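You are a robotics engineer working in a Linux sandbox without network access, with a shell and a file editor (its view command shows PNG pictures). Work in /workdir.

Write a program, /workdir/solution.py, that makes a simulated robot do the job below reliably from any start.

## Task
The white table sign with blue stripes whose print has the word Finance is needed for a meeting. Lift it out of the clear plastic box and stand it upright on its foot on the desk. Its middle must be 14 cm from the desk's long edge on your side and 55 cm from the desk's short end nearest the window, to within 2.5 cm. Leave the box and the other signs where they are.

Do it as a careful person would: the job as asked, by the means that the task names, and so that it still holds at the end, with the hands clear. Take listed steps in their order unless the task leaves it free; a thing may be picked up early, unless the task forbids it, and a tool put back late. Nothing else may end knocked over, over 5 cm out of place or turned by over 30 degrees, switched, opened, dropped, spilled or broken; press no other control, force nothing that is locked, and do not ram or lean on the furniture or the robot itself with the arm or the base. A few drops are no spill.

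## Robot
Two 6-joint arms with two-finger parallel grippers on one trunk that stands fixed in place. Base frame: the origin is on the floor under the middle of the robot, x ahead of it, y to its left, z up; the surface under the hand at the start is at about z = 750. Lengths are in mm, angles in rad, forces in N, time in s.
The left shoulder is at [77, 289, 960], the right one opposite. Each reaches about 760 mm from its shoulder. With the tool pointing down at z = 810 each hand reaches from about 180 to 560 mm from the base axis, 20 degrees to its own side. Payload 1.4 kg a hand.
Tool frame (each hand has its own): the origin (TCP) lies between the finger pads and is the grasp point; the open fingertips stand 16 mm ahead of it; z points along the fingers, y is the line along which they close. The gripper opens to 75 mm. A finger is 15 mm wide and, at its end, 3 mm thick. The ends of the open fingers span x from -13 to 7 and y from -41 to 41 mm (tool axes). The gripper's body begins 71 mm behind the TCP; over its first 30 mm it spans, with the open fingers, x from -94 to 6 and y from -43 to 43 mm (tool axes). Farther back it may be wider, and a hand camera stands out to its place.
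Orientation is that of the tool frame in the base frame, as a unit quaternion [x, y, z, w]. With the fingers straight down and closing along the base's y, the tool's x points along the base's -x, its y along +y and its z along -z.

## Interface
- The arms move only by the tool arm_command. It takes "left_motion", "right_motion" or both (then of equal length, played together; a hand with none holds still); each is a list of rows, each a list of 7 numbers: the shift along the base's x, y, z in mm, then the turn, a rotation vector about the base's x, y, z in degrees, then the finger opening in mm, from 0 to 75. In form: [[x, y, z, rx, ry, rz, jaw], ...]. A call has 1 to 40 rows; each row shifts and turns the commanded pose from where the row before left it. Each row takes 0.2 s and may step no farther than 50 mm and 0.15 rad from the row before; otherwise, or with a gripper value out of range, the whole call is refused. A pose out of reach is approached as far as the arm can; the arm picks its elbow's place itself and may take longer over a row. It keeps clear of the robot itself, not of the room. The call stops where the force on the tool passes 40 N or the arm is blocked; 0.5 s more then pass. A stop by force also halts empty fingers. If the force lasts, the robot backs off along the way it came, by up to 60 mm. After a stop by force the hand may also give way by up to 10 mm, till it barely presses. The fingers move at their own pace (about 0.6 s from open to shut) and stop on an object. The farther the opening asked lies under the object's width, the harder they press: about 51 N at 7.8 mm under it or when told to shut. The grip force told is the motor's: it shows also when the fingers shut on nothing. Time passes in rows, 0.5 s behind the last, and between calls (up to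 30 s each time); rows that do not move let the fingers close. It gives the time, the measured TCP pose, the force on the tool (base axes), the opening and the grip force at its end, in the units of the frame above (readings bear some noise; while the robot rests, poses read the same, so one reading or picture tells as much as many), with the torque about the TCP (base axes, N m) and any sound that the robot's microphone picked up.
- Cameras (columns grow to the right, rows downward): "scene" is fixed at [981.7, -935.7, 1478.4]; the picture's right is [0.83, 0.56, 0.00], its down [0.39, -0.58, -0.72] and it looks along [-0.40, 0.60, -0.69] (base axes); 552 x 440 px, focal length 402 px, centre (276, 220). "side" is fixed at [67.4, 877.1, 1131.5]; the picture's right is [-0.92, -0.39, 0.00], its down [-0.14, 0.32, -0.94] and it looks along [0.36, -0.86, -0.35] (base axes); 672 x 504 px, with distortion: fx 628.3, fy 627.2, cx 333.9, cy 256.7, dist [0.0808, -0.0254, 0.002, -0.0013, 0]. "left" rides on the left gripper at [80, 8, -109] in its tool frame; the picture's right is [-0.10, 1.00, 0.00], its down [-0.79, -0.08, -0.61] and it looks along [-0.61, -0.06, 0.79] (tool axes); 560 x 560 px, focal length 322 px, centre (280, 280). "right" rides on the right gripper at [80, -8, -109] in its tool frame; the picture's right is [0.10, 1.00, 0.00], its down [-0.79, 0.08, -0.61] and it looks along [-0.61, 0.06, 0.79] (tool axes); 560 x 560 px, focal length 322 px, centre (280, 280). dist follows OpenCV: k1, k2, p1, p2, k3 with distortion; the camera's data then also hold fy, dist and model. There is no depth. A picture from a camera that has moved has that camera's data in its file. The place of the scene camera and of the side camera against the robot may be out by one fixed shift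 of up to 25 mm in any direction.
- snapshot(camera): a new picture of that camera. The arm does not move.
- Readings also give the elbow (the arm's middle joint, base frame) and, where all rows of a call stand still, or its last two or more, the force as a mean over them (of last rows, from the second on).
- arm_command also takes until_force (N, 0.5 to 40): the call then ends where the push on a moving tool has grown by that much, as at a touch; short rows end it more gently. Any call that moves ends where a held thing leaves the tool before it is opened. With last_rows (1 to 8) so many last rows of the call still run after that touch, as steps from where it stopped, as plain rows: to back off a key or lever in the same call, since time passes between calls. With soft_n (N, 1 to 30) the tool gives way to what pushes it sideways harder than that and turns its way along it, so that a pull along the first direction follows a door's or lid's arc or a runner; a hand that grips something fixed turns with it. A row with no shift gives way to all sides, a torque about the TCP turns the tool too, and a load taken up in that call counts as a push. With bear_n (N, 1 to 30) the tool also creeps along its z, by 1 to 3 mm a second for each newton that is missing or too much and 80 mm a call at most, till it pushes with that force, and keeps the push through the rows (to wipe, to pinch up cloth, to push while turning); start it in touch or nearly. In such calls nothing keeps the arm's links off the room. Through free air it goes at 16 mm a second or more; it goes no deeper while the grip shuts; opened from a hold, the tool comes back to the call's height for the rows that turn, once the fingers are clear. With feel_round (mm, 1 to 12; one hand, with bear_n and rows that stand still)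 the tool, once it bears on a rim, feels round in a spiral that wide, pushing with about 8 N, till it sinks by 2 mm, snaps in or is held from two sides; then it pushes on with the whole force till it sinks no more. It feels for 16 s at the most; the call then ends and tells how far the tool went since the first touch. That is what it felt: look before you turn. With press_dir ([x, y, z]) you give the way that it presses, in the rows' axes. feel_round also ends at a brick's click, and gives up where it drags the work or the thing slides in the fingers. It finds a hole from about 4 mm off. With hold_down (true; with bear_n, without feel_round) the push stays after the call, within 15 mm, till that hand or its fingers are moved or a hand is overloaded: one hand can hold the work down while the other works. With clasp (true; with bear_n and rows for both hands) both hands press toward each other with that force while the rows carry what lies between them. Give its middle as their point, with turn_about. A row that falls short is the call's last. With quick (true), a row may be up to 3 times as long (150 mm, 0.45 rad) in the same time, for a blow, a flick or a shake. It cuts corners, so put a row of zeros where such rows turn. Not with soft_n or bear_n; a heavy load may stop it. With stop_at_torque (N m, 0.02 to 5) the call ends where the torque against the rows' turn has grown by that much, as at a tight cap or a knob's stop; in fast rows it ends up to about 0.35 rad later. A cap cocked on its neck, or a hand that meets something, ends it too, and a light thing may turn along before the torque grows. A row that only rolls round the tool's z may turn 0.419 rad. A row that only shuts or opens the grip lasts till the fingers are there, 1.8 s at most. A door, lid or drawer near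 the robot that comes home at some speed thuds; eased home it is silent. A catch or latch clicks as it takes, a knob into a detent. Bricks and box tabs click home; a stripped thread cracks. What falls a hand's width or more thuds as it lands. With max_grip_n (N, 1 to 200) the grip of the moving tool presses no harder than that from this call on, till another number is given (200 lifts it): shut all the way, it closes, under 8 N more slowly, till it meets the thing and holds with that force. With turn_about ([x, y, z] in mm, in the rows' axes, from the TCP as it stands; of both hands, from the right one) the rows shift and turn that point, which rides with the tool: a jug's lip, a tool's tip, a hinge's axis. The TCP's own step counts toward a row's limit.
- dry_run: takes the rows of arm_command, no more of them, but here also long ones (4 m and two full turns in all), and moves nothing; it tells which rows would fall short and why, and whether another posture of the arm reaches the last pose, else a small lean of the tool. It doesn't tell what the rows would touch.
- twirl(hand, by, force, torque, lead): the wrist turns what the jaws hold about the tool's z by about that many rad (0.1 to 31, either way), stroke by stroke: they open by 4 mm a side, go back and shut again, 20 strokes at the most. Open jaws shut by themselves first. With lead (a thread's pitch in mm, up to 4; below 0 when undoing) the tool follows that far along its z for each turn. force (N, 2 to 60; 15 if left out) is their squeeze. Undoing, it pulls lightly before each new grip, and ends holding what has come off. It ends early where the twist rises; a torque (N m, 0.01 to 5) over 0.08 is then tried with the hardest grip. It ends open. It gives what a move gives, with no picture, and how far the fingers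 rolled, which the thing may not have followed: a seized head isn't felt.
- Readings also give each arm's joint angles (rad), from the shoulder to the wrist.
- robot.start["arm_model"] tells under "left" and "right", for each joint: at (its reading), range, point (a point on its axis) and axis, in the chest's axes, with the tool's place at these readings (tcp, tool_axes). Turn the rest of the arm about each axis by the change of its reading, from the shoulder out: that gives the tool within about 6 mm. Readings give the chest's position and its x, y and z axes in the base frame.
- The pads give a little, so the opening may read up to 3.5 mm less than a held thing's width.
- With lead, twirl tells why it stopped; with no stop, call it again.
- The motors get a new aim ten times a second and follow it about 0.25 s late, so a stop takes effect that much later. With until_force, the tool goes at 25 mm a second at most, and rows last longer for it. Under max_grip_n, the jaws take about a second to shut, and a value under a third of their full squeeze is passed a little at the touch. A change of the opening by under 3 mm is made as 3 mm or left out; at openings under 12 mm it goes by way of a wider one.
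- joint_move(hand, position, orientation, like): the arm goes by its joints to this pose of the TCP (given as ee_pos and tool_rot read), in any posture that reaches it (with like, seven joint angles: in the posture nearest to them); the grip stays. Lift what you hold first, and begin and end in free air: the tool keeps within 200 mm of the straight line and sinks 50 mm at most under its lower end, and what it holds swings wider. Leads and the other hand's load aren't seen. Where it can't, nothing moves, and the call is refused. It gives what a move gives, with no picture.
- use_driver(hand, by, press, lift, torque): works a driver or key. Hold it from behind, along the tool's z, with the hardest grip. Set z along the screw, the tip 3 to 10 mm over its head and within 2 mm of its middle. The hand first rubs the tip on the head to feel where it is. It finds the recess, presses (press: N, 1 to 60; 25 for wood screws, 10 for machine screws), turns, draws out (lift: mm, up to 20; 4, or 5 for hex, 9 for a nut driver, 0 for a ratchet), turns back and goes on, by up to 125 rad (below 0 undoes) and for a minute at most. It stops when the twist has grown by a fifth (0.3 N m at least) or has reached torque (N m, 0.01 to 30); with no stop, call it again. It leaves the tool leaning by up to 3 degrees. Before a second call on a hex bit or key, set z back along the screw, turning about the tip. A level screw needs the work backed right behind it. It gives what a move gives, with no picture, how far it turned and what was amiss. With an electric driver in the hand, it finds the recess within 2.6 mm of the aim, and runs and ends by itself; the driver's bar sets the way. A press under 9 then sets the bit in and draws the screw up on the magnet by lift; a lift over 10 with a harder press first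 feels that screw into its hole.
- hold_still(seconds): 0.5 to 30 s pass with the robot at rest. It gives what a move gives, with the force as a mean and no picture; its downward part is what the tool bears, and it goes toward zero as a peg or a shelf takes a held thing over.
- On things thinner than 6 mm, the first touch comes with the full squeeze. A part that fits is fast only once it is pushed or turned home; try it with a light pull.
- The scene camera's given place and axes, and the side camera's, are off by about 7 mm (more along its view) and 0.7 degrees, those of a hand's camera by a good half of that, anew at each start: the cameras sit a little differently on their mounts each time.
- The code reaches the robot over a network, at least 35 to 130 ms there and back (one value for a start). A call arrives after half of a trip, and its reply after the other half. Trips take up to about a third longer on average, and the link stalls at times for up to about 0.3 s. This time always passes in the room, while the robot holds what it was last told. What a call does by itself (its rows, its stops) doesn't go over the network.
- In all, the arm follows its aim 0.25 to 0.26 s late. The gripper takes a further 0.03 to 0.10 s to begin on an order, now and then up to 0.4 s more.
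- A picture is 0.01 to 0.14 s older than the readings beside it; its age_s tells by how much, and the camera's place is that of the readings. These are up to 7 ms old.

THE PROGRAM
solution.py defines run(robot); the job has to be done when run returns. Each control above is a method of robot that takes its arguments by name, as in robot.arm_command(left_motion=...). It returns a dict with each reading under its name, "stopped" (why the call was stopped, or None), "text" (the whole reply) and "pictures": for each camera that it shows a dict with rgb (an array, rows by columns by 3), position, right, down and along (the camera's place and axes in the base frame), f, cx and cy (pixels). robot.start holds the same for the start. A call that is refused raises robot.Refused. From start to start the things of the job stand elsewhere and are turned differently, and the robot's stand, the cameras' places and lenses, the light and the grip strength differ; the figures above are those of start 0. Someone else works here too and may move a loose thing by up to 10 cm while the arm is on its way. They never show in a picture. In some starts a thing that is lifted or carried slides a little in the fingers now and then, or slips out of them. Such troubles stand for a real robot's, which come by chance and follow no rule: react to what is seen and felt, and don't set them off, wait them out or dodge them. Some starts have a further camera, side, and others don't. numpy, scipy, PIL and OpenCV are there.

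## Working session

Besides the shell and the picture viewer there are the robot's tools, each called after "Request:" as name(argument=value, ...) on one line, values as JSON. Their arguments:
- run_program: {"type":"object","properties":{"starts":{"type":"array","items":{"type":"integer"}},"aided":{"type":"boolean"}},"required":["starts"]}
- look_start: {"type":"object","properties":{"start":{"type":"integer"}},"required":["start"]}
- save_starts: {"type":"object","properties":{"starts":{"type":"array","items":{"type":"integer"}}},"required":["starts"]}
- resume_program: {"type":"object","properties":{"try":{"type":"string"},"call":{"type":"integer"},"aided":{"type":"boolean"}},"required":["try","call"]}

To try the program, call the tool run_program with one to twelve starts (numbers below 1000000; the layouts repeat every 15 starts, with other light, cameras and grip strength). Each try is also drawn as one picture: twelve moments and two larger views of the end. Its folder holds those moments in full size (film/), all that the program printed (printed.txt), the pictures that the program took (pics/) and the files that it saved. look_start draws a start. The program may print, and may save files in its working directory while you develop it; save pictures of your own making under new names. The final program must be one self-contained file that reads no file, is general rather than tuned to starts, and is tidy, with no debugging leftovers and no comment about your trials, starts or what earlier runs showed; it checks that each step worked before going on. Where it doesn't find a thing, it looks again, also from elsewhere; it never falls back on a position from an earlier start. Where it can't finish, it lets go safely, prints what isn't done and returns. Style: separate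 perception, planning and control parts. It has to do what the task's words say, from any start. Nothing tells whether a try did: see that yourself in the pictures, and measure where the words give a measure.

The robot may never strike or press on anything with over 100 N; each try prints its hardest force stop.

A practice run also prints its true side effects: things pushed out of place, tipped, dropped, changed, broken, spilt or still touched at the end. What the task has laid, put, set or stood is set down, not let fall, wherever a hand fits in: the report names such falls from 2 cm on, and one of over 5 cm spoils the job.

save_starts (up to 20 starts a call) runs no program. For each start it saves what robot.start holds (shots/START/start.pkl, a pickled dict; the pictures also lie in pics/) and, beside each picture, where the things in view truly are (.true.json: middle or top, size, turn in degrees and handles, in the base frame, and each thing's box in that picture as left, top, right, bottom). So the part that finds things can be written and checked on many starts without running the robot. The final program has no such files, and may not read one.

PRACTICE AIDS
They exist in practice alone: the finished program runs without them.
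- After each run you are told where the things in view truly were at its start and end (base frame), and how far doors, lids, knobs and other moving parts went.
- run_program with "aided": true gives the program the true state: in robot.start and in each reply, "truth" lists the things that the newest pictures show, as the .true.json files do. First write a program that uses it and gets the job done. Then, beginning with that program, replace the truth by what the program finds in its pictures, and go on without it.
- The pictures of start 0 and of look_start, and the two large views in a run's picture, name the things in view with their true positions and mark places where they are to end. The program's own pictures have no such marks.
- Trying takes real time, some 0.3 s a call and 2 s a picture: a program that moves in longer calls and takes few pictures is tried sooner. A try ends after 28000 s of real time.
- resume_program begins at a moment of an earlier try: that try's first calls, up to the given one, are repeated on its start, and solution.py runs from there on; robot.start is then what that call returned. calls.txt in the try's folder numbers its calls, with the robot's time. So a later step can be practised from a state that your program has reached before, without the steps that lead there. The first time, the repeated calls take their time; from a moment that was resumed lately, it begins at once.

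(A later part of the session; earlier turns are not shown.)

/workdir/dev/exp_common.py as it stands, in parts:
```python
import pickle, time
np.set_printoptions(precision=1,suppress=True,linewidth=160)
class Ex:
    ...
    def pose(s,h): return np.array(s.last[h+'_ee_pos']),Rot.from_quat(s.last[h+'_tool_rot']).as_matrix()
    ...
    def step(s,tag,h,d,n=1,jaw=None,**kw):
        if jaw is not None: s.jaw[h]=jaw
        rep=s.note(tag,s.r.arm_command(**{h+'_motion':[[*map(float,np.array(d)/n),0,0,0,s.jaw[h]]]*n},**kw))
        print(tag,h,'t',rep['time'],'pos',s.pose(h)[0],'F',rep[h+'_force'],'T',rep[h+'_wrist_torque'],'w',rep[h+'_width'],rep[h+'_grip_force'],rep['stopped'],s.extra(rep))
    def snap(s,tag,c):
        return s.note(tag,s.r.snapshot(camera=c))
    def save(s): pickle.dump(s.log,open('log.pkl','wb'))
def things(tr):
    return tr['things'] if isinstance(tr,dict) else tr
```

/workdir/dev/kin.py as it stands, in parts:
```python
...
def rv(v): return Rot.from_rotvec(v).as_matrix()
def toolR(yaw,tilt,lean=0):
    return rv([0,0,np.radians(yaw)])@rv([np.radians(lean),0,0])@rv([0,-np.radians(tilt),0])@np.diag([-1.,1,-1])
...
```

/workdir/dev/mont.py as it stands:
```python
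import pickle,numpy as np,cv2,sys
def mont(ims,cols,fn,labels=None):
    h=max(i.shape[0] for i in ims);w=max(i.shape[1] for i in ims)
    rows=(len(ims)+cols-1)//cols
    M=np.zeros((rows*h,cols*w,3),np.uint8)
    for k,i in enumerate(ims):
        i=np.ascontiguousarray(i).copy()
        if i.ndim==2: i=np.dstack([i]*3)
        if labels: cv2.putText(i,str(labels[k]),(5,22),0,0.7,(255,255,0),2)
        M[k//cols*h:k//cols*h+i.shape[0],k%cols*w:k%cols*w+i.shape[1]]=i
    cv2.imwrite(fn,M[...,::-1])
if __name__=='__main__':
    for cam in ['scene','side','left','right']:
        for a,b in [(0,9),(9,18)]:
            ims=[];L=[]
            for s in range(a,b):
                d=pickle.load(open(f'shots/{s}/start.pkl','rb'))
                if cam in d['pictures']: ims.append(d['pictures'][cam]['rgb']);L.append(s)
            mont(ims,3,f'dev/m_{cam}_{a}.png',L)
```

View /workdir/dev/v.png

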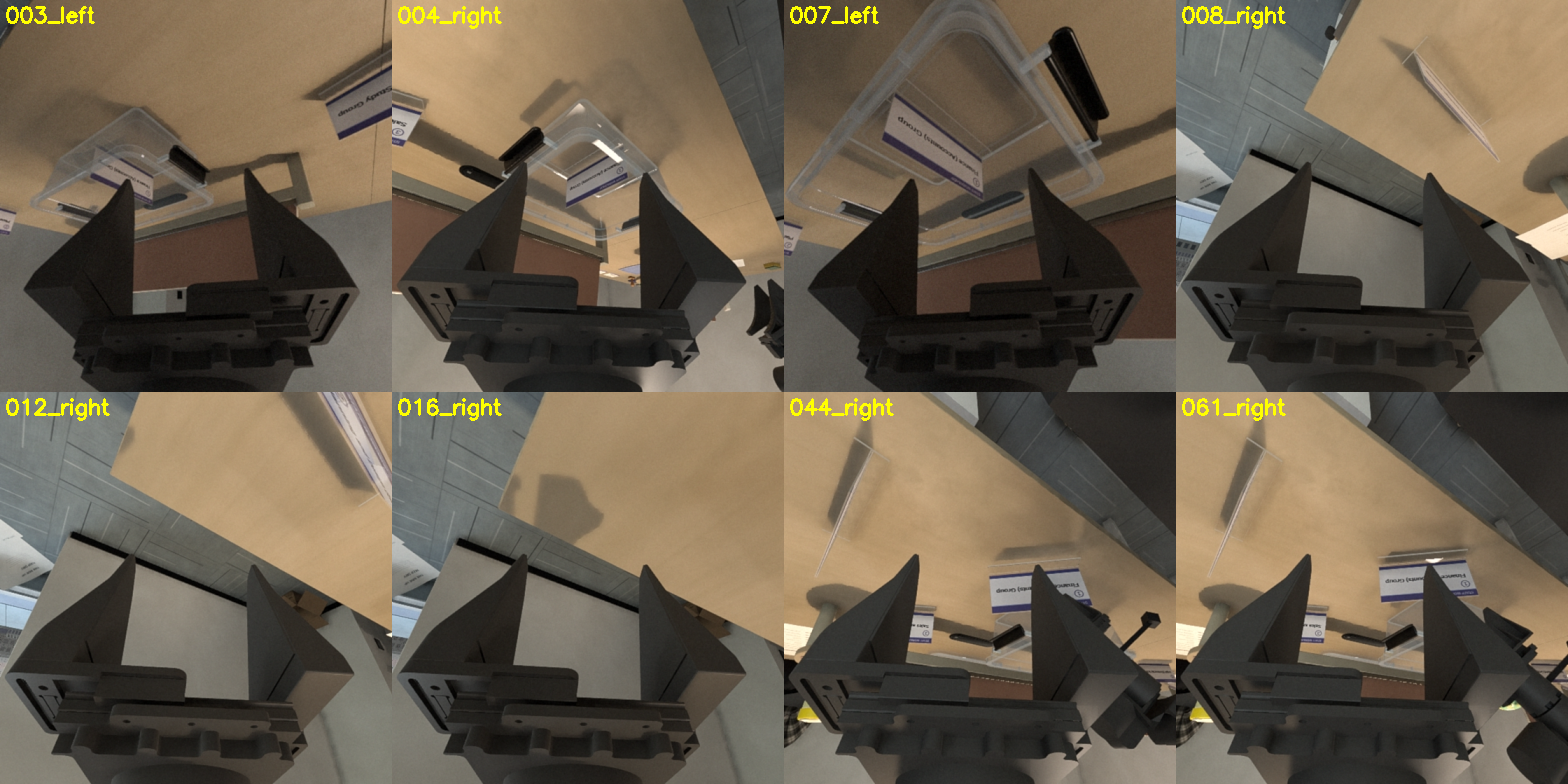

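```bash
cd /workdir; sed -i 's/^import pickle, time/import pickle, time, builtins\n_f=open("dbg.txt","w")\ndef print(*a): builtins.print(*a,file=_f,flush=True)/' dev/exp_common.py
cat > dev/exp3.py <<'E'
def run(robot):
    e=Ex(robot)
    try: go(e,robot)
    finally: e.save()
def go(e,robot):
    A=np.array
    T=things(robot.start['truth'])
    box=[t for t in T if t['name']=='clear storage box'][0]
    others=[A(t['centre']) for t in T if t['name']=='table sign' and np.linalg.norm(A(t['centre'])-box['centre'])>100]
    last=[A(box['centre'])]
    def sign(tag='',h='left'):
        S=[t for t in things(e.truth) if t['name']=='table sign']
        t=min(S,key=lambda t:np.linalg.norm(A(t['centre'])-last[0])); 
        if np.linalg.norm(A(t['centre'])-last[0])<200: last[0]=A(t['centre'])
        p,R=e.pose(h)
        print('SIGN',tag,'t',e.last['time'],t['centre'],t['yaw'],t['tilt'],t['foot_top_z'],'| intool',R.T@(A(t['centre'])-p),e.last[h+'_width'],e.last['stopped']); return t
    desk=[t for t in T if t['name']=='right desk'][0]
    goal=A(desk['top'])+[-150,-70,0]; ex=goal[0]-140; ey=goal[1]-550
    e.go('up',left=(e.pose('left')[0]*[1,1,0]+[0,0,1030],toolR(0,10)),right=(e.pose('right')[0]*[1,1,0]+[0,0,1030],toolR(0,10)))
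    e.go('survey',left=(A([380,400,1070]),toolR(-35,26)),right=(A([380,-180,1080]),toolR(45,24)))
    e.snap('survey','left'); e.snap('survey','right')
    c=A(sign()['centre'])
    e.go('view2',left=(A([c[0]-90,c[1]+130,980]),toolR(-35,22)),right=(A([ex+30,ey+160,1020]),toolR(-65,15)))
    e.snap('view2','left');e.snap('view2','right')
    def path(h,tag,p,R,n):
        p0,R0=e.pose(h); w=Rot.from_matrix(R@R0.T).as_rotvec()
        for k in range(1,n+1):
            e.go(tag,speed=25,**{h:(p0+(p-p0)*k/n,rv(w*k/n)@R0)}); sign(tag,h)
            if e.last[h+'_width']<1.5: return False
        return True
    def pick(h,tilt,off,top):
        for attempt in range(3):
            t=sign('look',h); c=A(t['centre']); y=(t['yaw']+90)%180-90
            if t['tilt']>10: return None
            u=A([np.cos(np.radians(y)),np.sin(np.radians(y)),0]); R=toolR(y,tilt); g=c-off*u+[0,0,22]
            e.go('pre',**{h:(g+[0,0,85]-10*u,R,60)}); e.snap('pre',h)
            t=sign('pre',h)
            if np.linalg.norm(A(t['centre'])-c)>3: continue
            e.go('down',speed=15,fix=1,**{h:(g,R)}); sign('down',h)
            e.step('close',h,[0,0,0],3,jaw=0); sign('close',h)
            if path(h,'lift',g+[0,0,70],R,3) and path(h,'lift',(g-10*u)*[1,1,0]+[0,0,top],toolR(y,tilt+(8 if h=='left' else 0)),3): return True
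            e.snap('lost',h); e.go('lost',**{h:(e.pose(h)[0]*[1,1,0]+[0,0,960],e.pose(h)[1],60)});e.snap('lost',h)
    def put(h,p,R):
        if not path(h,'lower',p+[0,0,30],R,3): return False
        e.snap('over','right' if h=='left' else 'scene'); e.snap('over',h)
        for k in range(12):
            e.step('set',h,[0,0,-5])
            if sign('set',h)['foot_top_z'][0]<751: break
        e.step('open',h,[0,0,0],3,jaw=50); sign('open',h)
        e.go('away',**{h:(e.pose(h)[0]+[-15,0,130],R)}); sign('away',h); return True
    e.go('rback',right=(A([270,-520,1020]),toolR(0,10)))
    e.go('rback',right=(A([300,-380,1020]),toolR(40,20)))
    tilt=20 if np.hypot(c[0]-60,c[1]-300)>500 else 15
    if not pick('left',tilt,35 if tilt==20 else 0,1005): return
    mid=A([ex+120,-90,826]); R=toolR(-60,tilt)
    if not path('left','carry',A([330,60,1005]),toolR(-40,tilt),3): return
    if not path('left','carry',mid*[1,1,0]+[-30,30,990],toolR(-60,tilt+8),2): return
    if not put('left',mid,R): return
    e.snap('mid','right')
    e.go('lback',left=(A([300,250,1000]),toolR(-30,20)))
    e.go('rlook',right=(A([300,-250,980]),toolR(10,10))); e.snap('rlook','right')
    if not pick('right',5,0,900): return
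    if not path('right','carry',goal+[0,0,150],toolR(-20,5),2): return
    put('right',goal+[0,0,76],toolR(-20,5))
    e.go('rlook',right=(goal+[-80,-130,240],toolR(40,15))); e.snap('end','right'); e.snap('end','scene')
    print('GOAL',goal);sign('end')
E
cat dev/kin.py dev/exp_common.py dev/exp3.py > solution.py
```

```text
(no output)
```

Request:
run_program(starts=[4,2,1,3,6,8], aided=true)

```text
start 4: the program ran to its end; ended at 87 s after 69 calls; force stops 0; side effects: none; picture: runs/004_start4/film.png
truly, at the start (base frame, mm): table sign middle [620.0, 242.0, 808.0], turned 0.0 degrees; right desk top [590.0, -180.0, 750.0], turned -90.0 degrees; table sign middle [496.0, -399.0, 804.0], turned 174.0 degrees; left latch of the clear box middle [617.0, 452.0, 860.0], turned to 158.0 degrees (shut 0.0, open 158.0); right latch of the clear box middle [621.0, 36.0, 860.0], turned to 158.0 degrees (shut 0.0, open 158.0); table sign middle [700.0, 600.0, 804.0], turned -76.0 degrees; clear storage box middle [619.0, 244.0, 822.0], turned -89.0 degrees
truly, at the end (base frame, mm): table sign middle [443.0, -251.0, 804.0], turned -18.0 degrees; right desk top [590.0, -180.0, 750.0], turned -90.0 degrees; table sign middle [496.0, -399.0, 804.0], turned 174.0 degrees; clear storage box middle [619.0, 244.0, 822.0], turned -89.0 degrees; left latch of the clear box middle [617.0, 452.0, 860.0], turned to 158.0 degrees (shut 0.0, open 158.0); right latch of the clear box middle [621.0, 36.0, 860.0], turned to 158.0 degrees (shut 0.0, open 158.0)
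truly, parts that move: left latch of the clear box turns from 0 (shut) to 158 (open) degrees: 158 at the start, 158 to 158 on the way, 158 at the end; right latch of the clear box turns from 0 (shut) to 158 (open) degrees: 158 at the start, 158 to 158 on the way, 158 at the end; drawer key turns from 0 (shut) to 90 (open) degrees: 90 at the start, 90 to 90 on the way, 90 at the end

start 2: the program ran to its end; ended at 28 s after 22 calls; force stops 0; side effects: sign tipped; sign was dropped, not set down; table sign was let fall 15 cm into its place; picture: runs/004_start2/film.png
truly, at the start (base frame, mm): table sign middle [473.0, 219.0, 808.0], turned 0.0 degrees; right desk top [540.0, -80.0, 750.0], turned -90.0 degrees; left latch of the clear box middle [470.0, 429.0, 860.0], turned to 158.0 degrees (shut 0.0, open 158.0); right latch of the clear box middle [474.0, 13.0, 860.0], turned to 158.0 degrees (shut 0.0, open 158.0); clear storage box middle [472.0, 221.0, 822.0], turned -89.0 degrees; table sign middle [349.0, -421.0, 804.0], turned 174.0 degrees; table sign middle [650.0, 700.0, 804.0], turned -76.0 degrees
truly, at the end (base frame, mm): table sign middle [470.0, 286.0, 768.0], turned 20.0 degrees; right desk top [540.0, -80.0, 750.0], turned -90.0 degrees; clear storage box middle [472.0, 221.0, 822.0], turned -89.0 degrees; left latch of the clear box middle [469.0, 429.0, 860.0], turned to 158.0 degrees (shut 0.0, open 158.0); right latch of the clear box middle [474.0, 13.0, 860.0], turned to 158.0 degrees (shut 0.0, open 158.0); table sign middle [349.0, -421.0, 804.0], turned 174.0 degrees
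truly, parts that move: left latch of the clear box turns from 0 (shut) to 158 (open) degrees: 158 at the start, 158 to 158 on the way, 158 at the end; right latch of the clear box turns from 0 (shut) to 158 (open) degrees: 158 at the start, 158 to 158 on the way, 158 at the end; drawer key turns from 0 (shut) to 90 (open) degrees: 90 at the start, 90 to 90 on the way, 90 at the end; right cable flap turns from 0 (shut) to 100 (open) degrees: -0 at the start, -0 to -0 on the way, -0 at the end

start 1: the program ran to its end; ended at 96 s after 83 calls; force stops 1, the hardest at 40 N; side effects: storage box was pushed out of place; storage box was to be left alone; picture: runs/004_start1/film.png
truly, at the start (base frame, mm): table sign middle [520.0, 238.0, 808.0], turned 0.0 degrees; right desk top [490.0, -130.0, 750.0], turned -90.0 degrees; left latch of the clear box middle [517.0, 448.0, 860.0], turned to 158.0 degrees (shut 0.0, open 158.0); right latch of the clear box middle [521.0, 32.0, 860.0], turned to 158.0 degrees (shut 0.0, open 158.0); table sign middle [600.0, 650.0, 804.0], turned -76.0 degrees; table sign middle [396.0, -403.0, 804.0], turned 174.0 degrees; clear storage box middle [519.0, 240.0, 822.0], turned -89.0 degrees
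truly, at the end (base frame, mm): table sign middle [326.0, -206.0, 808.0], turned -25.0 degrees; right desk top [490.0, -130.0, 750.0], turned -90.0 degrees; right latch of the clear box middle [283.0, -275.0, 860.0], turned to 158.0 degrees (shut 0.0, open 158.0); table sign middle [396.0, -403.0, 804.0], turned 174.0 degrees; left latch of the clear box middle [469.0, 97.0, 860.0], turned to 158.0 degrees (shut 0.0, open 158.0); clear storage box middle [376.0, -89.0, 822.0], turned -117.0 degrees
truly, parts that move: left latch of the clear box turns from 0 (shut) to 158 (open) degrees: 158 at the start, 158 to 158 on the way, 158 at the end; right latch of the clear box turns from 0 (shut) to 158 (open) degrees: 158 at the start, 158 to 158 on the way, 158 at the end; drawer key turns from 0 (shut) to 90 (open) degrees: 90 at the start, 90 to 90 on the way, 90 at the end; right cable flap turns from 0 (shut) to 100 (open) degrees: -0 at the start, -0 to -0 on the way, -0 at the end

start 3: the program ran to its end; ended at 88 s after 72 calls; force stops 0; side effects: none; picture: runs/004_start3/film.png
truly, at the start (base frame, mm): table sign middle [520.0, 326.0, 808.0], turned 0.0 degrees; right desk top [490.0, -80.0, 750.0], turned -90.0 degrees; left latch of the clear box middle [517.0, 536.0, 860.0], turned to 158.0 degrees (shut 0.0, open 158.0); right latch of the clear box middle [521.0, 120.0, 860.0], turned to 158.0 degrees (shut 0.0, open 158.0); clear storage box middle [519.0, 328.0, 822.0], turned -89.0 degrees; table sign middle [396.0, -315.0, 804.0], turned 174.0 degrees; table sign middle [600.0, 700.0, 804.0], turned -76.0 degrees
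truly, at the end (base frame, mm): table sign middle [339.0, -150.0, 804.0], turned -20.0 degrees; right desk top [490.0, -80.0, 750.0], turned -90.0 degrees; table sign middle [396.0, -315.0, 804.0], turned 174.0 degrees; clear storage box middle [519.0, 328.0, 822.0], turned -89.0 degrees; right latch of the clear box middle [521.0, 120.0, 860.0], turned to 158.0 degrees (shut 0.0, open 158.0); left latch of the clear box middle [517.0, 536.0, 860.0], turned to 158.0 degrees (shut 0.0, open 158.0)
truly, parts that move: left latch of the clear box turns from 0 (shut) to 158 (open) degrees: 158 at the start, 158 to 158 on the way, 158 at the end; right latch of the clear box turns from 0 (shut) to 158 (open) degrees: 158 at the start, 158 to 158 on the way, 158 at the end; drawer key turns from 0 (shut) to 90 (open) degrees: 90 at the start, 90 to 90 on the way, 90 at the end; right cable flap turns from 0 (shut) to 100 (open) degrees: -0 at the start, -0 to -0 on the way, -0 at the end

start 6: the program ran to its end; ended at 98 s after 83 calls; force stops 1, the hardest at 40 N; side effects: storage box was pushed out of place; storage box was to be left alone; picture: runs/004_start6/film.png
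truly, at the start (base frame, mm): table sign middle [520.0, 212.0, 808.0], turned 0.0 degrees; right desk top [490.0, -180.0, 750.0], turned -90.0 degrees; left latch of the clear box middle [517.0, 422.0, 860.0], turned to 158.0 degrees (shut 0.0, open 158.0); right latch of the clear box middle [521.0, 6.0, 860.0], turned to 158.0 degrees (shut 0.0, open 158.0); table sign middle [396.0, -429.0, 804.0], turned 174.0 degrees; clear storage box middle [519.0, 214.0, 822.0], turned -89.0 degrees; table sign middle [600.0, 600.0, 804.0], turned -76.0 degrees
truly, at the end (base frame, mm): table sign middle [334.0, -255.0, 808.0], turned -22.0 degrees; right desk top [490.0, -180.0, 750.0], turned -90.0 degrees; right latch of the clear box middle [294.0, -325.0, 860.0], turned to 158.0 degrees (shut 0.0, open 158.0); table sign middle [396.0, -429.0, 804.0], turned 174.0 degrees; left latch of the clear box middle [463.0, 55.0, 860.0], turned to 158.0 degrees (shut 0.0, open 158.0); clear storage box middle [378.0, -135.0, 822.0], turned -114.0 degrees
truly, parts that move: left latch of the clear box turns from 0 (shut) to 158 (open) degrees: 158 at the start, 158 to 158 on the way, 158 at the end; right latch of the clear box turns from 0 (shut) to 158 (open) degrees: 158 at the start, 158 to 158 on the way, 158 at the end; drawer key turns from 0 (shut) to 90 (open) degrees: 90 at the start, 90 to 90 on the way, 90 at the end; right cable flap turns from 0 (shut) to 100 (open) degrees: -0 at the start, -0 to -0 on the way, -0 at the end

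start 8: the program ran to its end; ended at 95 s after 77 calls; force stops 0; side effects: none; picture: runs/004_start8/film.png
truly, at the start (base frame, mm): table sign middle [570.0, 236.0, 808.0], turned 0.0 degrees; right desk top [540.0, -130.0, 750.0], turned -90.0 degrees; left latch of the clear box middle [567.0, 446.0, 860.0], turned to 158.0 degrees (shut 0.0, open 158.0); right latch of the clear box middle [571.0, 30.0, 860.0], turned to 158.0 degrees (shut 0.0, open 158.0); table sign middle [650.0, 650.0, 804.0], turned -76.0 degrees; clear storage box middle [569.0, 238.0, 822.0], turned -89.0 degrees; table sign middle [446.0, -405.0, 804.0], turned 174.0 degrees
truly, at the end (base frame, mm): table sign middle [392.0, -199.0, 804.0], turned -22.0 degrees; right desk top [540.0, -130.0, 750.0], turned -90.0 degrees; table sign middle [446.0, -405.0, 804.0], turned 174.0 degrees; clear storage box middle [569.0, 238.0, 822.0], turned -89.0 degrees; left latch of the clear box middle [567.0, 446.0, 860.0], turned to 158.0 degrees (shut 0.0, open 158.0); right latch of the clear box middle [571.0, 30.0, 860.0], turned to 158.0 degrees (shut 0.0, open 158.0)
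truly, parts that move: left latch of the clear box turns from 0 (shut) to 158 (open) degrees: 158 at the start, 158 to 158 on the way, 158 at the end; right latch of the clear box turns from 0 (shut) to 158 (open) degrees: 158 at the start, 158 to 158 on the way, 158 at the end; drawer key turns from 0 (shut) to 90 (open) degrees: 90 at the start, 90 to 90 on the way, 90 at the end; right cable flap turns from 0 (shut) to 100 (open) degrees: -0 at the start, -0 to -0 on the way, -0 at the end
```

```bash
cd /workdir; for s in 2 1 4; do echo == $s; grep "SIGN" runs/004_start$s/dbg.txt | cut -c6-150|sed -n '3,19p'; done; grep -h "^lift" runs/004_start2/dbg.txt | cut -c1-200
```

```text
== 2
pre t 16.1 [473.0, 219.0, 808.0] 0.0 0 [754.0, 861.0] | intool [ 20.2  -2.3 111.7] 60.0 None
down t 19.8 [473.0, 219.0, 808.0] 0.0 0 [754.0, 861.0] | intool [ 6.1  0.8 20.6] 60.0 None
close t 21.4 [473.0, 220.0, 808.0] 5.0 1 [754.0, 862.0] | intool [ 4.4  1.9 19.2] 3.7 None
lift t 22.4 [463.0, 222.0, 815.0] 5.0 3 [756.0, 873.0] | intool [ 4.8  2.  19.6] 3.7 None
lift t 23.6 [476.0, 219.0, 859.0] 5.0 1 [805.0, 914.0] | intool [ 4.8  2.1 20.1] 3.7 None
lift t 24.5 [474.0, 220.0, 877.0] 5.0 1 [822.0, 931.0] | intool [ 4.5  0.8 19.7] 3.7 None
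lift t 25.7 [472.0, 220.0, 914.0] 5.0 3 [856.0, 972.0] | intool [ 5.2  1.7 19.9] 3.7 None
lift t 27.1 [470.0, 286.0, 768.0] 20.0 103 [732.0, 804.0] | intool [ 70.2  64.4 191.1] 0.0 stopped in row 3 (left hand): the held thing left the 
look t 28.2 [470.0, 286.0, 768.0] 20.0 103 [732.0, 804.0] | intool [ 67.3  63.9 181.3] 60.4 None
== 1
pre t 16.2 [520.0, 238.0, 808.0] 0.0 0 [754.0, 861.0] | intool [ 20.2  -0.5 103.8] 60.0 None
down t 19.8 [520.0, 238.0, 808.0] 0.0 0 [754.0, 861.0] | intool [ 4.4 -0.8 20.2] 60.0 None
close t 21.4 [520.0, 243.0, 808.0] -3.0 0 [754.0, 862.0] | intool [ 2.8  4.3 19.2] 3.6 None
lift t 22.4 [515.0, 244.0, 819.0] -3.0 2 [762.0, 876.0] | intool [ 3.3  5.2 19.8] 3.6 None
lift t 23.6 [521.0, 243.0, 848.0] -3.0 1 [793.0, 903.0] | intool [ 3.   4.6 21.1] 3.6 None
lift t 24.6 [524.0, 241.0, 837.0] -4.0 1 [782.0, 892.0] | intool [14.4  2.5 61.9] 5.1 None
lift t 25.9 [524.0, 241.0, 871.0] -4.0 3 [813.0, 929.0] | intool [15.8  3.5 64.1] 3.6 None
lift t 27.1 [522.0, 242.0, 901.0] -4.0 5 [839.0, 964.0] | intool [15.8  3.5 64.9] 3.6 None
lift t 28.3 [519.0, 241.0, 939.0] -4.0 7 [873.0, 1005.0] | intool [16.6  3.6 64.6] 3.6 None
carry t 30.1 [478.0, 183.0, 952.0] -17.0 9 [882.0, 1021.0] | intool [15.4  5.6 65. ] 3.6 None
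carry t 31.9 [395.0, 122.0, 936.0] -31.0 2 [879.0, 994.0] | intool [15.6  7.  63.8] 3.6 None
carry t 33.5 [329.0, 75.0, 938.0] -43.0 2 [880.0, 996.0] | intool [16.6  9.7 63.7] 3.6 None
carry t 34.9 [309.0, 17.0, 932.0] -53.0 1 [876.0, 988.0] | intool [19.4 10.3 64.2] 3.6 None
carry t 36.5 [303.0, -56.0, 921.0] -63.0 7 [855.0, 986.0] | intool [21.8 12.  64.4] 3.6 None
lower t 37.7 [316.0, -70.0, 883.0] -63.0 6 [818.0, 947.0] | intool [21.8 13.2 64.7] 3.6 None
lower t 39.0 [319.0, -69.0, 829.0] -63.0 2 [772.0, 886.0] | intool [22.2 13.1 64.9] 3.6 None
lower t 40.2 [326.0, -77.0, 808.0] -63.0 0 [754.0, 862.0] | intool [22.  14.  63.1] 3.6 None
== 4
pre t 16.8 [620.0, 242.0, 808.0] 0.0 0 [754.0, 861.0] | intool [ -3.2  -1.7 115.2] 60.1 None
down t 20.4 [620.0, 242.0, 808.0] 0.0 0 [754.0, 861.0] | intool [-25.2   0.8  32. ] 60.1 None
close t 22.1 [620.0, 242.0, 808.0] 0.0 0 [754.0, 862.0] | intool [-25.7   0.4  30.7] 3.6 None
lift t 23.1 [612.0, 243.0, 811.0] 0.0 2 [754.0, 869.0] | intool [-25.1   0.8  31.8] 3.6 None
lift t 24.3 [618.0, 242.0, 855.0] 0.0 1 [800.0, 911.0] | intool [-24.9   0.5  32.2] 3.6 None
lift t 25.4 [619.0, 242.0, 879.0] -1.0 0 [824.0, 933.0] | intool [-24.7  -0.6  31.3] 3.6 None
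lift t 26.6 [618.0, 242.0, 912.0] -1.0 2 [854.0, 969.0] | intool [-24.9   0.2  31. ] 3.6 None
lift t 27.9 [617.0, 244.0, 955.0] -1.0 5 [892.0, 1018.0] | intool [-25.2   0.9  31.5] 3.6 None
lift t 29.0 [613.0, 244.0, 992.0] -1.0 8 [925.0, 1059.0] | intool [-25.7   0.8  30.4] 3.6 None
carry t 31.0 [528.0, 172.0, 989.0] -14.0 2 [932.0, 1046.0] | intool [-23.1  -1.   33.7] 3.6 None
carry t 33.0 [442.0, 103.0, 984.0] -28.0 2 [928.0, 1040.0] | intool [-22.9  -3.   34.7] 3.6 None
carry t 35.1 [357.0, 32.0, 982.0] -41.0 4 [922.0, 1042.0] | intool [-24.3  -4.9  36.8] 3.6 None
carry t 36.5 [378.0, -26.0, 978.0] -50.0 1 [922.0, 1033.0] | intool [-25.4  -4.1  36.6] 3.6 None
carry t 38.1 [408.0, -97.0, 970.0] -61.0 4 [908.0, 1031.0] | intool [-24.8  -3.2  37.3] 3.6 None
lower t 39.5 [415.0, -106.0, 923.0] -61.0 2 [867.0, 979.0] | intool [-24.5  -4.   37.6] 3.6 None
lower t 40.7 [424.0, -113.0, 876.0] -61.0 2 [819.0, 933.0] | intool [-23.9  -2.9  38.6] 3.6 None
lower t 41.9 [437.0, -124.0, 827.0] -61.0 5 [765.0, 889.0] | intool [-23.3  -1.9  38.6] 3.6 None
lift left t 22.4 tgt [472.5 218.4 851.8] err [ -9.    1.3 -16.7] [ 0.6  2.7 -0.1] F [-0.6, 0.4, -4.7] w 3.7 54.8 None []
lift left t 23.6 tgt [472.8 218.7 875.9] err [ 2.6 -1.8  3.8] [-0.  -0.2 -0. ] F [6.7, -0.4, -3.1] w 3.7 54.9 None []
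lift left t 24.5 tgt [473. 219. 900.] err [ 0.2  0.2 -2.8] [-0.  -0.1  0.1] F [0.5, -0.6, -4.1] w 3.7 54.7 None []
lift left t 25.7 tgt [469.8 219.1 933.1] err [ 1.2 -0.6  1.5] [-0.4  0.3 -0.1] F [6.3, -1.6, -2.0] w 3.7 54.6 None []
lift left t 27.1 tgt [466.4 219.1 969.1] err [1.  2.6 2.5] [-0.  -0.6  0.2] F [0.6, 0.8, -1.1] w 0.0 42.4 stopped in row 3 (left hand): the held thing left the tool; the commanded pose is now the meas
```

```bash
cd /workdir; cat > dev/slides.py <<'E'
import sys,re,glob,numpy as np
for d in sys.argv[1:]:
    prev=None;tc=None;out=[]
    for l in open(d+'/dbg.txt'):
        if not l.startswith('SIGN'): continue
        m=re.match(r'SIGN (\w*) t ([\d.]+) \[(.*?)\] (\S+) (\S+) \[(.*?)\] \| intool \[(.*?)\] (\S+) (.*)',l)
        tag,t,c,yaw,tilt,ft,it,w,st=m.groups(); it=np.array(it.split(),float); t=float(t)
        if tag=='close': tc=t;prev=it;out.append(f'| close@{t} y{it[1]}');continue
        if tag in('lift','carry','lower') and prev is not None:
            if np.linalg.norm((it-prev)[[0,2]])>3.5 or not 3<float(w)<4.2: out.append(f'{tag}+{t-tc:.1f}s foot{ft.split(",")[0]} d{np.round(it-prev)} w{w} tilt{tilt}')
            prev=it
    print(d,*out,sep='\n   ')
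E
python3 dev/slides.py runs/004_start*; grep -h "^set\|SIGN set\|SIGN open" runs/004_start3/dbg.txt | cut -c1-150 | tail -22
```

```text
runs/004_start1
   | close@21.4 y4.3
   lift+3.2s foot782.0 d[11. -2. 41.] w5.1 tilt1
   | close@67.0 y-2.4
   carry+7.8s foot820.0 d[ 8. -2. -4.] w3.6 tilt4
   carry+9.5s foot822.0 d[ 4.  2. -1.] w3.6 tilt3
runs/004_start2
   | close@21.4 y1.9
   lift+5.7s foot732.0 d[ 65.  63. 171.] w0.0 tilt103
runs/004_start3
   | close@21.5 y-0.2
   | close@63.6 y-0.8
runs/004_start4
   | close@22.1 y0.4
   carry+8.9s foot932.0 d[ 3. -2.  3.] w3.6 tilt2
   | close@62.6 y1.3
runs/004_start6
   | close@22.0 y2.3
   lift+2.4s foot759.0 d[ 8. -2. 44.] w3.6 tilt2
   | close@68.4 y1.4
   carry+8.0s foot827.0 d[ 4. -1. -0.] w3.6 tilt2
runs/004_start8
   | close@21.7 y-1.6
   lift+3.0s foot754.0 d[32.  1. 45.] w0.0 tilt0
   | close@32.8 y-0.9
   lift+2.3s foot758.0 d[12. -0. 37.] w3.4 tilt2
   | close@70.5 y2.4
set left t 44.8 pos [323.9 -94.  840.1] F [1.2, -0.6, 1.0] T [-0.02, 0.05, 0.0] w 3.6 55.7 None []
SIGN set t 44.8 [328.0, -81.0, 815.0] -57.0 2 [760.0, 871.0] | intool [15.7 10.  21.7] 3.6 None
set left t 45.6 pos [324.1 -94.4 835.1] F [1.3, -1.4, 1.1] T [0.03, 0.04, 0.05] w 3.6 56.2 None []
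SIGN set t 45.6 [328.0, -81.0, 810.0] -57.0 2 [755.0, 865.0] | intool [16.1 10.  21.6] 3.6 None
set left t 46.4 pos [323.8 -93.9 830.2] F [-2.4, 1.9, -0.8] T [0.02, -0.02, 0.04] w 3.6 55.9 None []
SIGN set t 46.4 [328.0, -80.0, 805.0] -57.0 2 [750.0, 860.0] | intool [16.4 10.5 21.6] 3.6 None
SIGN open t 48.0 [327.0, -81.0, 804.0] -57.0 0 [750.0, 857.0] | intool [16.2  9.2 21.4] 49.6 None
set right t 76.8 pos [ 340.4 -150.4  850.7] F [0.5, -0.1, 0.2] T [-0.02, 0.07, 0.04] w 3.6 56.2 None []
SIGN set t 76.8 [339.0, -151.0, 832.0] -20.0 0 [778.0, 886.0] | intool [ 2.8 -1.  18.5] 3.6 None
set right t 77.6 pos [ 340.8 -150.   845.6] F [-0.5, 0.0, 0.4] T [-0.01, 0.05, 0.02] w 3.6 55.8 None []
SIGN set t 77.6 [339.0, -151.0, 827.0] -20.0 0 [773.0, 880.0] | intool [ 3.1 -1.5 18.4] 3.6 None
set right t 78.4 pos [ 339.8 -150.   840.5] F [0.4, -0.7, 0.2] T [-0.02, 0.04, 0.06] w 3.6 56.5 None []
SIGN set t 78.4 [338.0, -151.0, 822.0] -20.0 0 [768.0, 875.0] | intool [ 3.  -1.5 18.3] 3.6 None
set right t 79.2 pos [ 340.  -150.4  836.2] F [0.4, -0.3, 0.9] T [-0.04, 0.07, -0.06] w 3.6 56.2 None []
SIGN set t 79.2 [338.0, -151.0, 817.0] -20.0 0 [763.0, 871.0] | intool [ 3.4 -1.2 19. ] 3.6 None
set right t 80.0 pos [ 340.2 -150.4  830.8] F [0.0, -0.1, 0.8] T [0.02, 0.07, 0.01] w 3.6 55.5 None []
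SIGN set t 80.0 [338.0, -151.0, 812.0] -20.0 0 [758.0, 866.0] | intool [ 3.5 -1.3 18.6] 3.6 None
set right t 80.8 pos [ 340.1 -150.1  826. ] F [-1.2, -0.9, 0.8] T [0.02, 0.08, 0.02] w 3.6 55.4 None []
SIGN set t 80.8 [339.0, -151.0, 807.0] -20.0 0 [753.0, 861.0] | intool [ 2.5 -1.2 18.9] 3.6 None
set right t 81.6 pos [ 340.6 -149.7  822.6] F [3.4, 1.0, 0.9] T [0.03, 0.24, 0.05] w 3.6 56.2 None []
SIGN set t 81.6 [339.0, -150.0, 804.0] -20.0 0 [750.0, 858.0] | intool [ 3.1 -0.8 18.4] 3.6 None
SIGN open t 83.0 [339.0, -150.0, 804.0] -20.0 0 [750.0, 857.0] | intool [ 3.7 -1.  17.7] 50.4 None
```

```bash
cd /workdir; grep -h "^lift" runs/004_start1/dbg.txt | sed -n 3,4p| cut -c1-200; cat > dev/geo.py <<'E'
import numpy as np,cv2,pickle
from scipy.spatial.transform import Rotation as Rot
def proj(pic,P):
    P=np.atleast_2d(P)-pic['position']; x=P@pic['right'];y=P@pic['down'];z=P@pic['along'];x=x/z;y=y/z
    if 'dist' in pic:
        k1,k2,p1,p2,k3=pic['dist'];r=x*x+y*y;d=1+k1*r+k2*r*r+k3*r**3
        x,y=x*d+2*p1*x*y+p2*(r+2*x*x),y*d+p1*(r+2*y*y)+2*p2*x*y
    return np.c_[pic['cx']+pic['f']*x,pic['cy']+pic.get('fy',pic['f'])*y]
E
python3 - <<'E'
import sys;sys.path.insert(0,'dev')
from geo import *
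from mont import mont
ims=[]
for s,h in [(0,'left'),(6,'right'),(4,'right')]:
    d=pickle.load(open(f'shots/{s}/start.pkl','rb'));pic=d['pictures']['side']
    p=np.array(d[h+'_ee_pos']);R=Rot.from_quat(d[h+'_tool_rot']).as_matrix()
    c=proj(pic,p+R@[0,0,-70])[0].astype(int); W=110 if s==0 else 85; K=520/(2*W)
    M=np.array([[K,0,-K*(c[0]-W)],[0,K,-K*(c[1]-W)]],float)
    im=cv2.warpAffine(pic['rgb'],M,(520,520),flags=cv2.INTER_CUBIC); im=(255*(im/255.)**0.6).astype(np.uint8)
    def pt(t): return tuple(((proj(pic,p+R@t)[0]-c+W)*K).astype(int).tolist())
    for x in range(-100,121,20):
        for z in range(-160,21,20): cv2.circle(im,pt([x,0,z]),1 if (x or z) else 4,(255,255,0) if x%100 and z%100 else (255,0,0),-1)
    cv2.circle(im,pt([80,8 if h=='left' else -8,-109]),4,(0,255,0),1)
    ims.append(im)
mont(ims,3,'dev/v.png')
E
```

```text
lift left t 24.6 tgt [520. 238. 900.] err [1.8 0.5 0.5] [-0.  -0.1  0.2] F [7.9, -1.0, -0.4] w 5.1 0.6 None []
lift left t 25.9 tgt [517.9 238.3 935.3] err [ 1.5 -0.5  1.6] [-0.2 -0.1 -0.2] F [11.7, -1.2, 0.7] w 3.6 58.0 None []
```

View /workdir/dev/v.png

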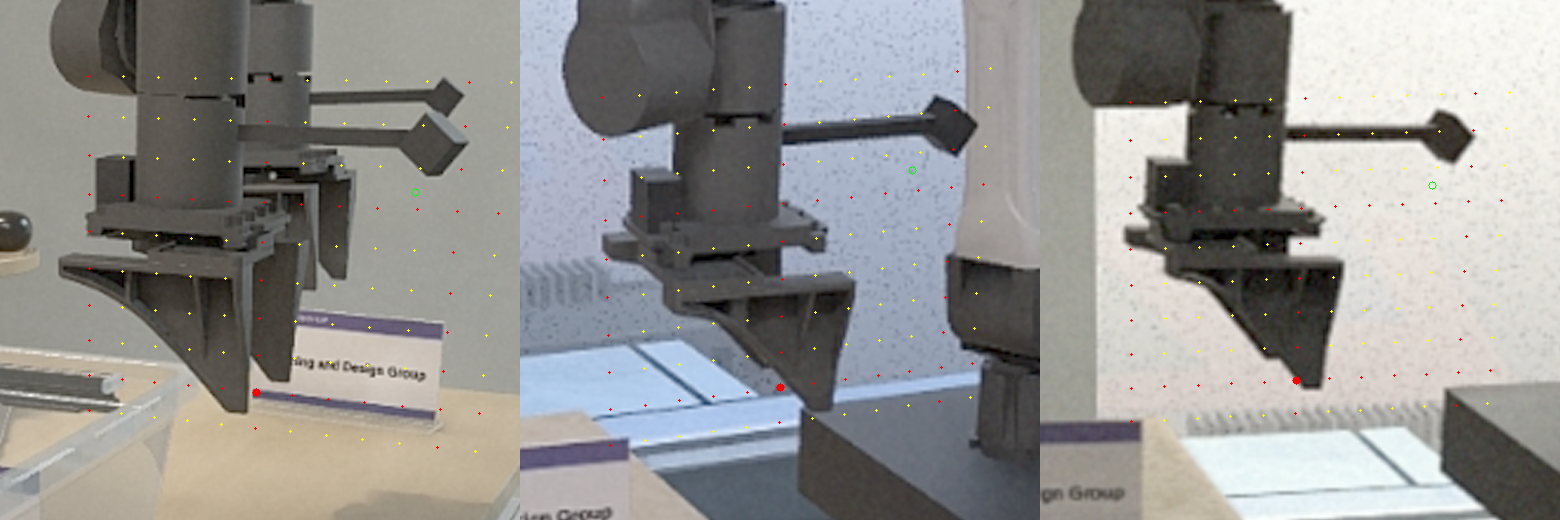

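```bash
cd /workdir; python3 - <<'E'
s=open('dev/exp3.py').read()
a=s.index("    tilt=20 if")
s=s[:a]+'''    tilt=35; off=58
    if not pick('left',tilt,off,985): return
    yaw=np.degrees(np.arctan2(goal[1]-300,goal[0]-60))+8; u=A([np.cos(np.radians(yaw)),np.sin(np.radians(yaw)),0])
    g2=goal-off*u+[0,0,62]; R=toolR(yaw,tilt)
    e.snap('held','left'); e.snap('held','right')
    e.go('rback',right=(A([260,-450,1000]),toolR(35,20)))
    if not path('left','carry',A([330,50,990]),toolR(-40,tilt),2): return
    if not path('left','carry',g2*[1,1,0]+[-30,50,980],R,2): return
    if not put('left',g2,R): return
    e.snap('end','right'); e.snap('end','scene')
    print('GOAL',goal);sign('end')
'''
s=s.replace("[0,0,22]","[0,0,8]").replace("g+[0,0,85]-10*u","g+[0,0,100]-10*u").replace("(8 if h=='left' else 0)","0")
s=s.replace("e.last[h+'_width'],e.last['stopped'])","e.last[h+'_width'],e.last[h+'_grip_force'],e.last['stopped'])")
open('dev/exp4.py','w').write(s)
E
cat dev/kin.py dev/exp_common.py dev/exp4.py > solution.py
```

```text
(no output)
```

Request:
run_program(starts=[2,1,6,8], aided=true)

```text
start 2: the program ran to its end; ended at 45 s after 37 calls; force stops 0; side effects: none; picture: runs/005_start2/film.png
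truly, at the start (base frame, mm): table sign middle [473.0, 219.0, 808.0], turned 0.0 degrees; right desk top [540.0, -80.0, 750.0], turned -90.0 degrees; left latch of the clear box middle [470.0, 429.0, 860.0], turned to 158.0 degrees (shut 0.0, open 158.0); right latch of the clear box middle [474.0, 13.0, 860.0], turned to 158.0 degrees (shut 0.0, open 158.0); clear storage box middle [472.0, 221.0, 822.0], turned -89.0 degrees; table sign middle [349.0, -421.0, 804.0], turned 174.0 degrees; table sign middle [650.0, 700.0, 804.0], turned -76.0 degrees
truly, at the end (base frame, mm): table sign middle [389.0, -136.0, 804.0], turned -42.0 degrees; right desk top [540.0, -80.0, 750.0], turned -90.0 degrees; right latch of the clear box middle [474.0, 13.0, 860.0], turned to 158.0 degrees (shut 0.0, open 158.0); table sign middle [349.0, -421.0, 804.0], turned 174.0 degrees; clear storage box middle [472.0, 221.0, 822.0], turned -89.0 degrees; table sign middle [664.0, -230.0, 804.0], turned -67.0 degrees
truly, parts that move: left latch of the clear box turns from 0 (shut) to 158 (open) degrees: 158 at the start, 158 to 158 on the way, 158 at the end; right latch of the clear box turns from 0 (shut) to 158 (open) degrees: 158 at the start, 158 to 158 on the way, 158 at the end; drawer key turns from 0 (shut) to 90 (open) degrees: 90 at the start, 90 to 90 on the way, 90 at the end

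start 1: the program ran to its end; ended at 47 s after 37 calls; force stops 0; side effects: none; picture: runs/005_start1/film.png
truly, at the start (base frame, mm): table sign middle [520.0, 238.0, 808.0], turned 0.0 degrees; right desk top [490.0, -130.0, 750.0], turned -90.0 degrees; left latch of the clear box middle [517.0, 448.0, 860.0], turned to 158.0 degrees (shut 0.0, open 158.0); right latch of the clear box middle [521.0, 32.0, 860.0], turned to 158.0 degrees (shut 0.0, open 158.0); table sign middle [600.0, 650.0, 804.0], turned -76.0 degrees; table sign middle [396.0, -403.0, 804.0], turned 174.0 degrees; clear storage box middle [519.0, 240.0, 822.0], turned -89.0 degrees
truly, at the end (base frame, mm): table sign middle [344.0, -195.0, 804.0], turned -55.0 degrees; right desk top [490.0, -130.0, 750.0], turned -90.0 degrees; table sign middle [396.0, -403.0, 804.0], turned 174.0 degrees; right latch of the clear box middle [521.0, 32.0, 860.0], turned to 158.0 degrees (shut 0.0, open 158.0); table sign middle [711.0, -211.0, 804.0], turned -67.0 degrees
truly, parts that move: left latch of the clear box turns from 0 (shut) to 158 (open) degrees: 158 at the start, 158 to 158 on the way, 158 at the end; right latch of the clear box turns from 0 (shut) to 158 (open) degrees: 158 at the start, 158 to 158 on the way, 158 at the end; drawer key turns from 0 (shut) to 90 (open) degrees: 90 at the start, 90 to 90 on the way, 90 at the end

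start 6: the program ran to its end; ended at 51 s after 40 calls; force stops 0; side effects: none; picture: runs/005_start6/film.png
truly, at the start (base frame, mm): table sign middle [520.0, 212.0, 808.0], turned 0.0 degrees; right desk top [490.0, -180.0, 750.0], turned -90.0 degrees; left latch of the clear box middle [517.0, 422.0, 860.0], turned to 158.0 degrees (shut 0.0, open 158.0); right latch of the clear box middle [521.0, 6.0, 860.0], turned to 158.0 degrees (shut 0.0, open 158.0); table sign middle [396.0, -429.0, 804.0], turned 174.0 degrees; clear storage box middle [519.0, 214.0, 822.0], turned -89.0 degrees; table sign middle [600.0, 600.0, 804.0], turned -76.0 degrees
truly, at the end (base frame, mm): table sign middle [342.0, -242.0, 804.0], turned -56.0 degrees; right desk top [490.0, -180.0, 750.0], turned -90.0 degrees; table sign middle [396.0, -429.0, 804.0], turned 174.0 degrees; right latch of the clear box middle [521.0, 6.0, 860.0], turned to 158.0 degrees (shut 0.0, open 158.0); table sign middle [711.0, -237.0, 804.0], turned -67.0 degrees
truly, parts that move: left latch of the clear box turns from 0 (shut) to 158 (open) degrees: 158 at the start, 158 to 158 on the way, 158 at the end; right latch of the clear box turns from 0 (shut) to 158 (open) degrees: 158 at the start, 158 to 158 on the way, 158 at the end; drawer key turns from 0 (shut) to 90 (open) degrees: 90 at the start, 90 to 90 on the way, 90 at the end

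start 8: the program ran to its end; ended at 47 s after 37 calls; force stops 0; side effects: none; picture: runs/005_start8/film.png
truly, at the start (base frame, mm): table sign middle [570.0, 236.0, 808.0], turned 0.0 degrees; right desk top [540.0, -130.0, 750.0], turned -90.0 degrees; left latch of the clear box middle [567.0, 446.0, 860.0], turned to 158.0 degrees (shut 0.0, open 158.0); right latch of the clear box middle [571.0, 30.0, 860.0], turned to 158.0 degrees (shut 0.0, open 158.0); table sign middle [650.0, 650.0, 804.0], turned -76.0 degrees; clear storage box middle [569.0, 238.0, 822.0], turned -89.0 degrees; table sign middle [446.0, -405.0, 804.0], turned 174.0 degrees
truly, at the end (base frame, mm): table sign middle [382.0, -209.0, 804.0], turned -48.0 degrees; right desk top [540.0, -130.0, 750.0], turned -90.0 degrees; table sign middle [446.0, -405.0, 804.0], turned 174.0 degrees; right latch of the clear box middle [571.0, 30.0, 860.0], turned to 158.0 degrees (shut 0.0, open 158.0)
truly, parts that move: left latch of the clear box turns from 0 (shut) to 158 (open) degrees: 158 at the start, 158 to 158 on the way, 158 at the end; right latch of the clear box turns from 0 (shut) to 158 (open) degrees: 158 at the start, 158 to 158 on the way, 158 at the end; drawer key turns from 0 (shut) to 90 (open) degrees: 90 at the start, 90 to 90 on the way, 90 at the end
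```

```bash
cd /workdir; python3 dev/slides.py runs/005_start*; for s in 2 8; do echo == $s; grep "SIGN" runs/005_start$s/dbg.txt | cut -c6-150|sed -n '4,19p'; done
```

```text
runs/005_start1
   | close@21.7 y0.9
   lift+5.8s foot871.0 d[ 4. -0.  4.] w3.6 tilt5
   carry+12.6s foot898.0 d[5. 3. 3.] w3.6 tilt9
runs/005_start2
   | close@21.8 y4.8
   carry+9.9s foot919.0 d[5. 1. 4.] w3.7 tilt4
   carry+11.7s foot907.0 d[4. 1. 1.] w3.7 tilt7
   lower+18.4s foot750.0 d[34. -1. 17.] w3.7 tilt2
runs/005_start6
   | close@22.5 y1.0
runs/005_start8
   | close@22.3 y-1.2
   carry+12.9s foot913.0 d[ 1. -5.  4.] w3.7 tilt5
== 2
down t 20.2 [473.0, 219.0, 808.0] 0.0 0 [754.0, 861.0] | intool [-42.9   1.3  40.2] 60.0 0.1 None
close t 21.8 [474.0, 222.0, 809.0] 4.0 3 [754.0, 864.0] | intool [-42.8   4.8  40.1] 3.7 54.5 None
lift t 22.8 [465.0, 225.0, 812.0] 4.0 3 [754.0, 871.0] | intool [-41.5   5.3  41.1] 3.7 54.8 None
lift t 24.0 [469.0, 224.0, 849.0] 4.0 3 [790.0, 907.0] | intool [-42.1   4.7  40.7] 3.7 55.3 None
lift t 25.0 [475.0, 224.0, 876.0] 4.0 2 [820.0, 931.0] | intool [-41.7   4.8  41.4] 3.7 54.9 None
lift t 25.9 [470.0, 225.0, 909.0] 4.0 2 [854.0, 965.0] | intool [-41.    4.5  40.8] 3.7 55.1 None
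lift t 27.1 [467.0, 226.0, 939.0] 4.0 2 [883.0, 995.0] | intool [-41.5   6.4  41.1] 3.7 54.6 None
lift t 28.3 [464.0, 224.0, 976.0] 4.0 3 [920.0, 1032.0] | intool [-41.5   6.4  40.3] 3.7 55.0 None
carry t 31.7 [426.0, 126.0, 978.0] -15.0 4 [919.0, 1038.0] | intool [-36.7   7.5  44. ] 3.7 54.6 None
carry t 33.5 [373.0, 26.0, 973.0] -36.0 7 [907.0, 1038.0] | intool [-32.9   8.3  44.8] 3.7 55.0 None
carry t 34.8 [369.0, -32.0, 967.0] -40.0 7 [902.0, 1033.0] | intool [-32.    9.   46.3] 3.7 55.4 None
carry t 36.4 [365.0, -91.0, 960.0] -42.0 6 [896.0, 1025.0] | intool [-31.   10.3  47.5] 3.7 54.7 None
lower t 37.6 [376.0, -107.0, 919.0] -42.0 6 [854.0, 984.0] | intool [-31.2  10.7  47.3] 3.7 54.8 None
lower t 39.0 [383.0, -118.0, 863.0] -42.0 7 [796.0, 930.0] | intool [-30.6  12.5  47.2] 3.7 55.2 None
lower t 40.2 [390.0, -135.0, 805.0] -42.0 2 [750.0, 860.0] | intool [ 3.1 11.1 64.3] 3.7 55.1 None
set t 41.2 [390.0, -135.0, 805.0] -42.0 2 [750.0, 860.0] | intool [ 3.1 11.2 64.2] 3.7 54.8 None
== 8
down t 20.6 [570.0, 236.0, 808.0] 0.0 0 [754.0, 861.0] | intool [-43.    0.3  40.3] 60.1 0.1 None
close t 22.3 [570.0, 235.0, 808.0] 1.0 0 [754.0, 862.0] | intool [-43.3  -1.2  39.9] 3.7 55.2 None
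lift t 23.3 [561.0, 236.0, 812.0] 1.0 2 [754.0, 869.0] | intool [-42.6  -1.   40.8] 3.7 55.1 None
lift t 24.5 [565.0, 236.0, 845.0] 1.0 2 [787.0, 903.0] | intool [-41.9  -1.   41.5] 3.7 55.1 None
lift t 25.5 [571.0, 233.0, 876.0] 0.0 0 [822.0, 930.0] | intool [-42.3  -2.7  41. ] 3.7 55.3 None
lift t 26.7 [568.0, 233.0, 909.0] 0.0 0 [855.0, 963.0] | intool [-42.1  -2.8  40.8] 3.7 54.8 None
lift t 27.9 [566.0, 234.0, 941.0] 0.0 0 [887.0, 995.0] | intool [-43.1  -1.4  41.8] 3.7 54.6 None
lift t 29.1 [562.0, 235.0, 979.0] 0.0 0 [924.0, 1033.0] | intool [-43.6  -1.1  41.4] 3.7 54.7 None
carry t 33.0 [474.0, 121.0, 984.0] -19.0 2 [926.0, 1042.0] | intool [-41.4  -4.   44.1] 3.7 55.5 None
carry t 35.2 [372.0, 5.0, 976.0] -40.0 5 [913.0, 1039.0] | intool [-40.   -8.7  48. ] 3.7 54.7 None
carry t 36.9 [360.0, -74.0, 966.0] -44.0 6 [903.0, 1030.0] | intool [-39.2 -10.9  49.6] 3.7 54.4 None
carry t 38.5 [355.0, -162.0, 963.0] -48.0 5 [900.0, 1026.0] | intool [-39.4 -12.9  51.2] 3.7 54.4 None
lower t 40.0 [364.0, -180.0, 921.0] -48.0 5 [858.0, 984.0] | intool [-38.7 -12.9  51.2] 3.7 54.8 None
lower t 41.4 [372.0, -193.0, 871.0] -48.0 6 [807.0, 934.0] | intool [-38.1 -12.3  50.5] 3.7 55.2 None
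lower t 42.8 [378.0, -205.0, 816.0] -48.0 7 [751.0, 881.0] | intool [-37.  -12.9  50.3] 3.7 55.5 None
set t 43.8 [380.0, -207.0, 814.0] -48.0 6 [750.0, 879.0] | intool [-37.  -12.5  50.7] 3.7 54.9 None
```

```bash
cd /workdir; ls runs/005_start6/pics/*.png | xargs -n1 basename | tr '\n' ' '; python3 - <<'E'
import cv2,numpy as np,glob,sys
sys.path.insert(0,'dev')
from mont import mont
a=cv2.imread('runs/003_start0/pics/061_right.png')[...,::-1][200:320,270:450]
b=cv2.imread('shots/6/pics/000_side.png')[...,::-1][300:420,230:410]
mont([cv2.resize(x,None,fx=4,fy=4,interpolation=cv2.INTER_CUBIC) for x in (a,b)],2,'dev/v.png')
E
```

```text
000_left.png 000_right.png 000_scene.png 000_side.png 003_left.png 004_right.png 007_left.png 008_right.png 013_left.png 025_left.png 026_right.png 038_right.png 039_left.png 047_right.png 048_scene.png 
```

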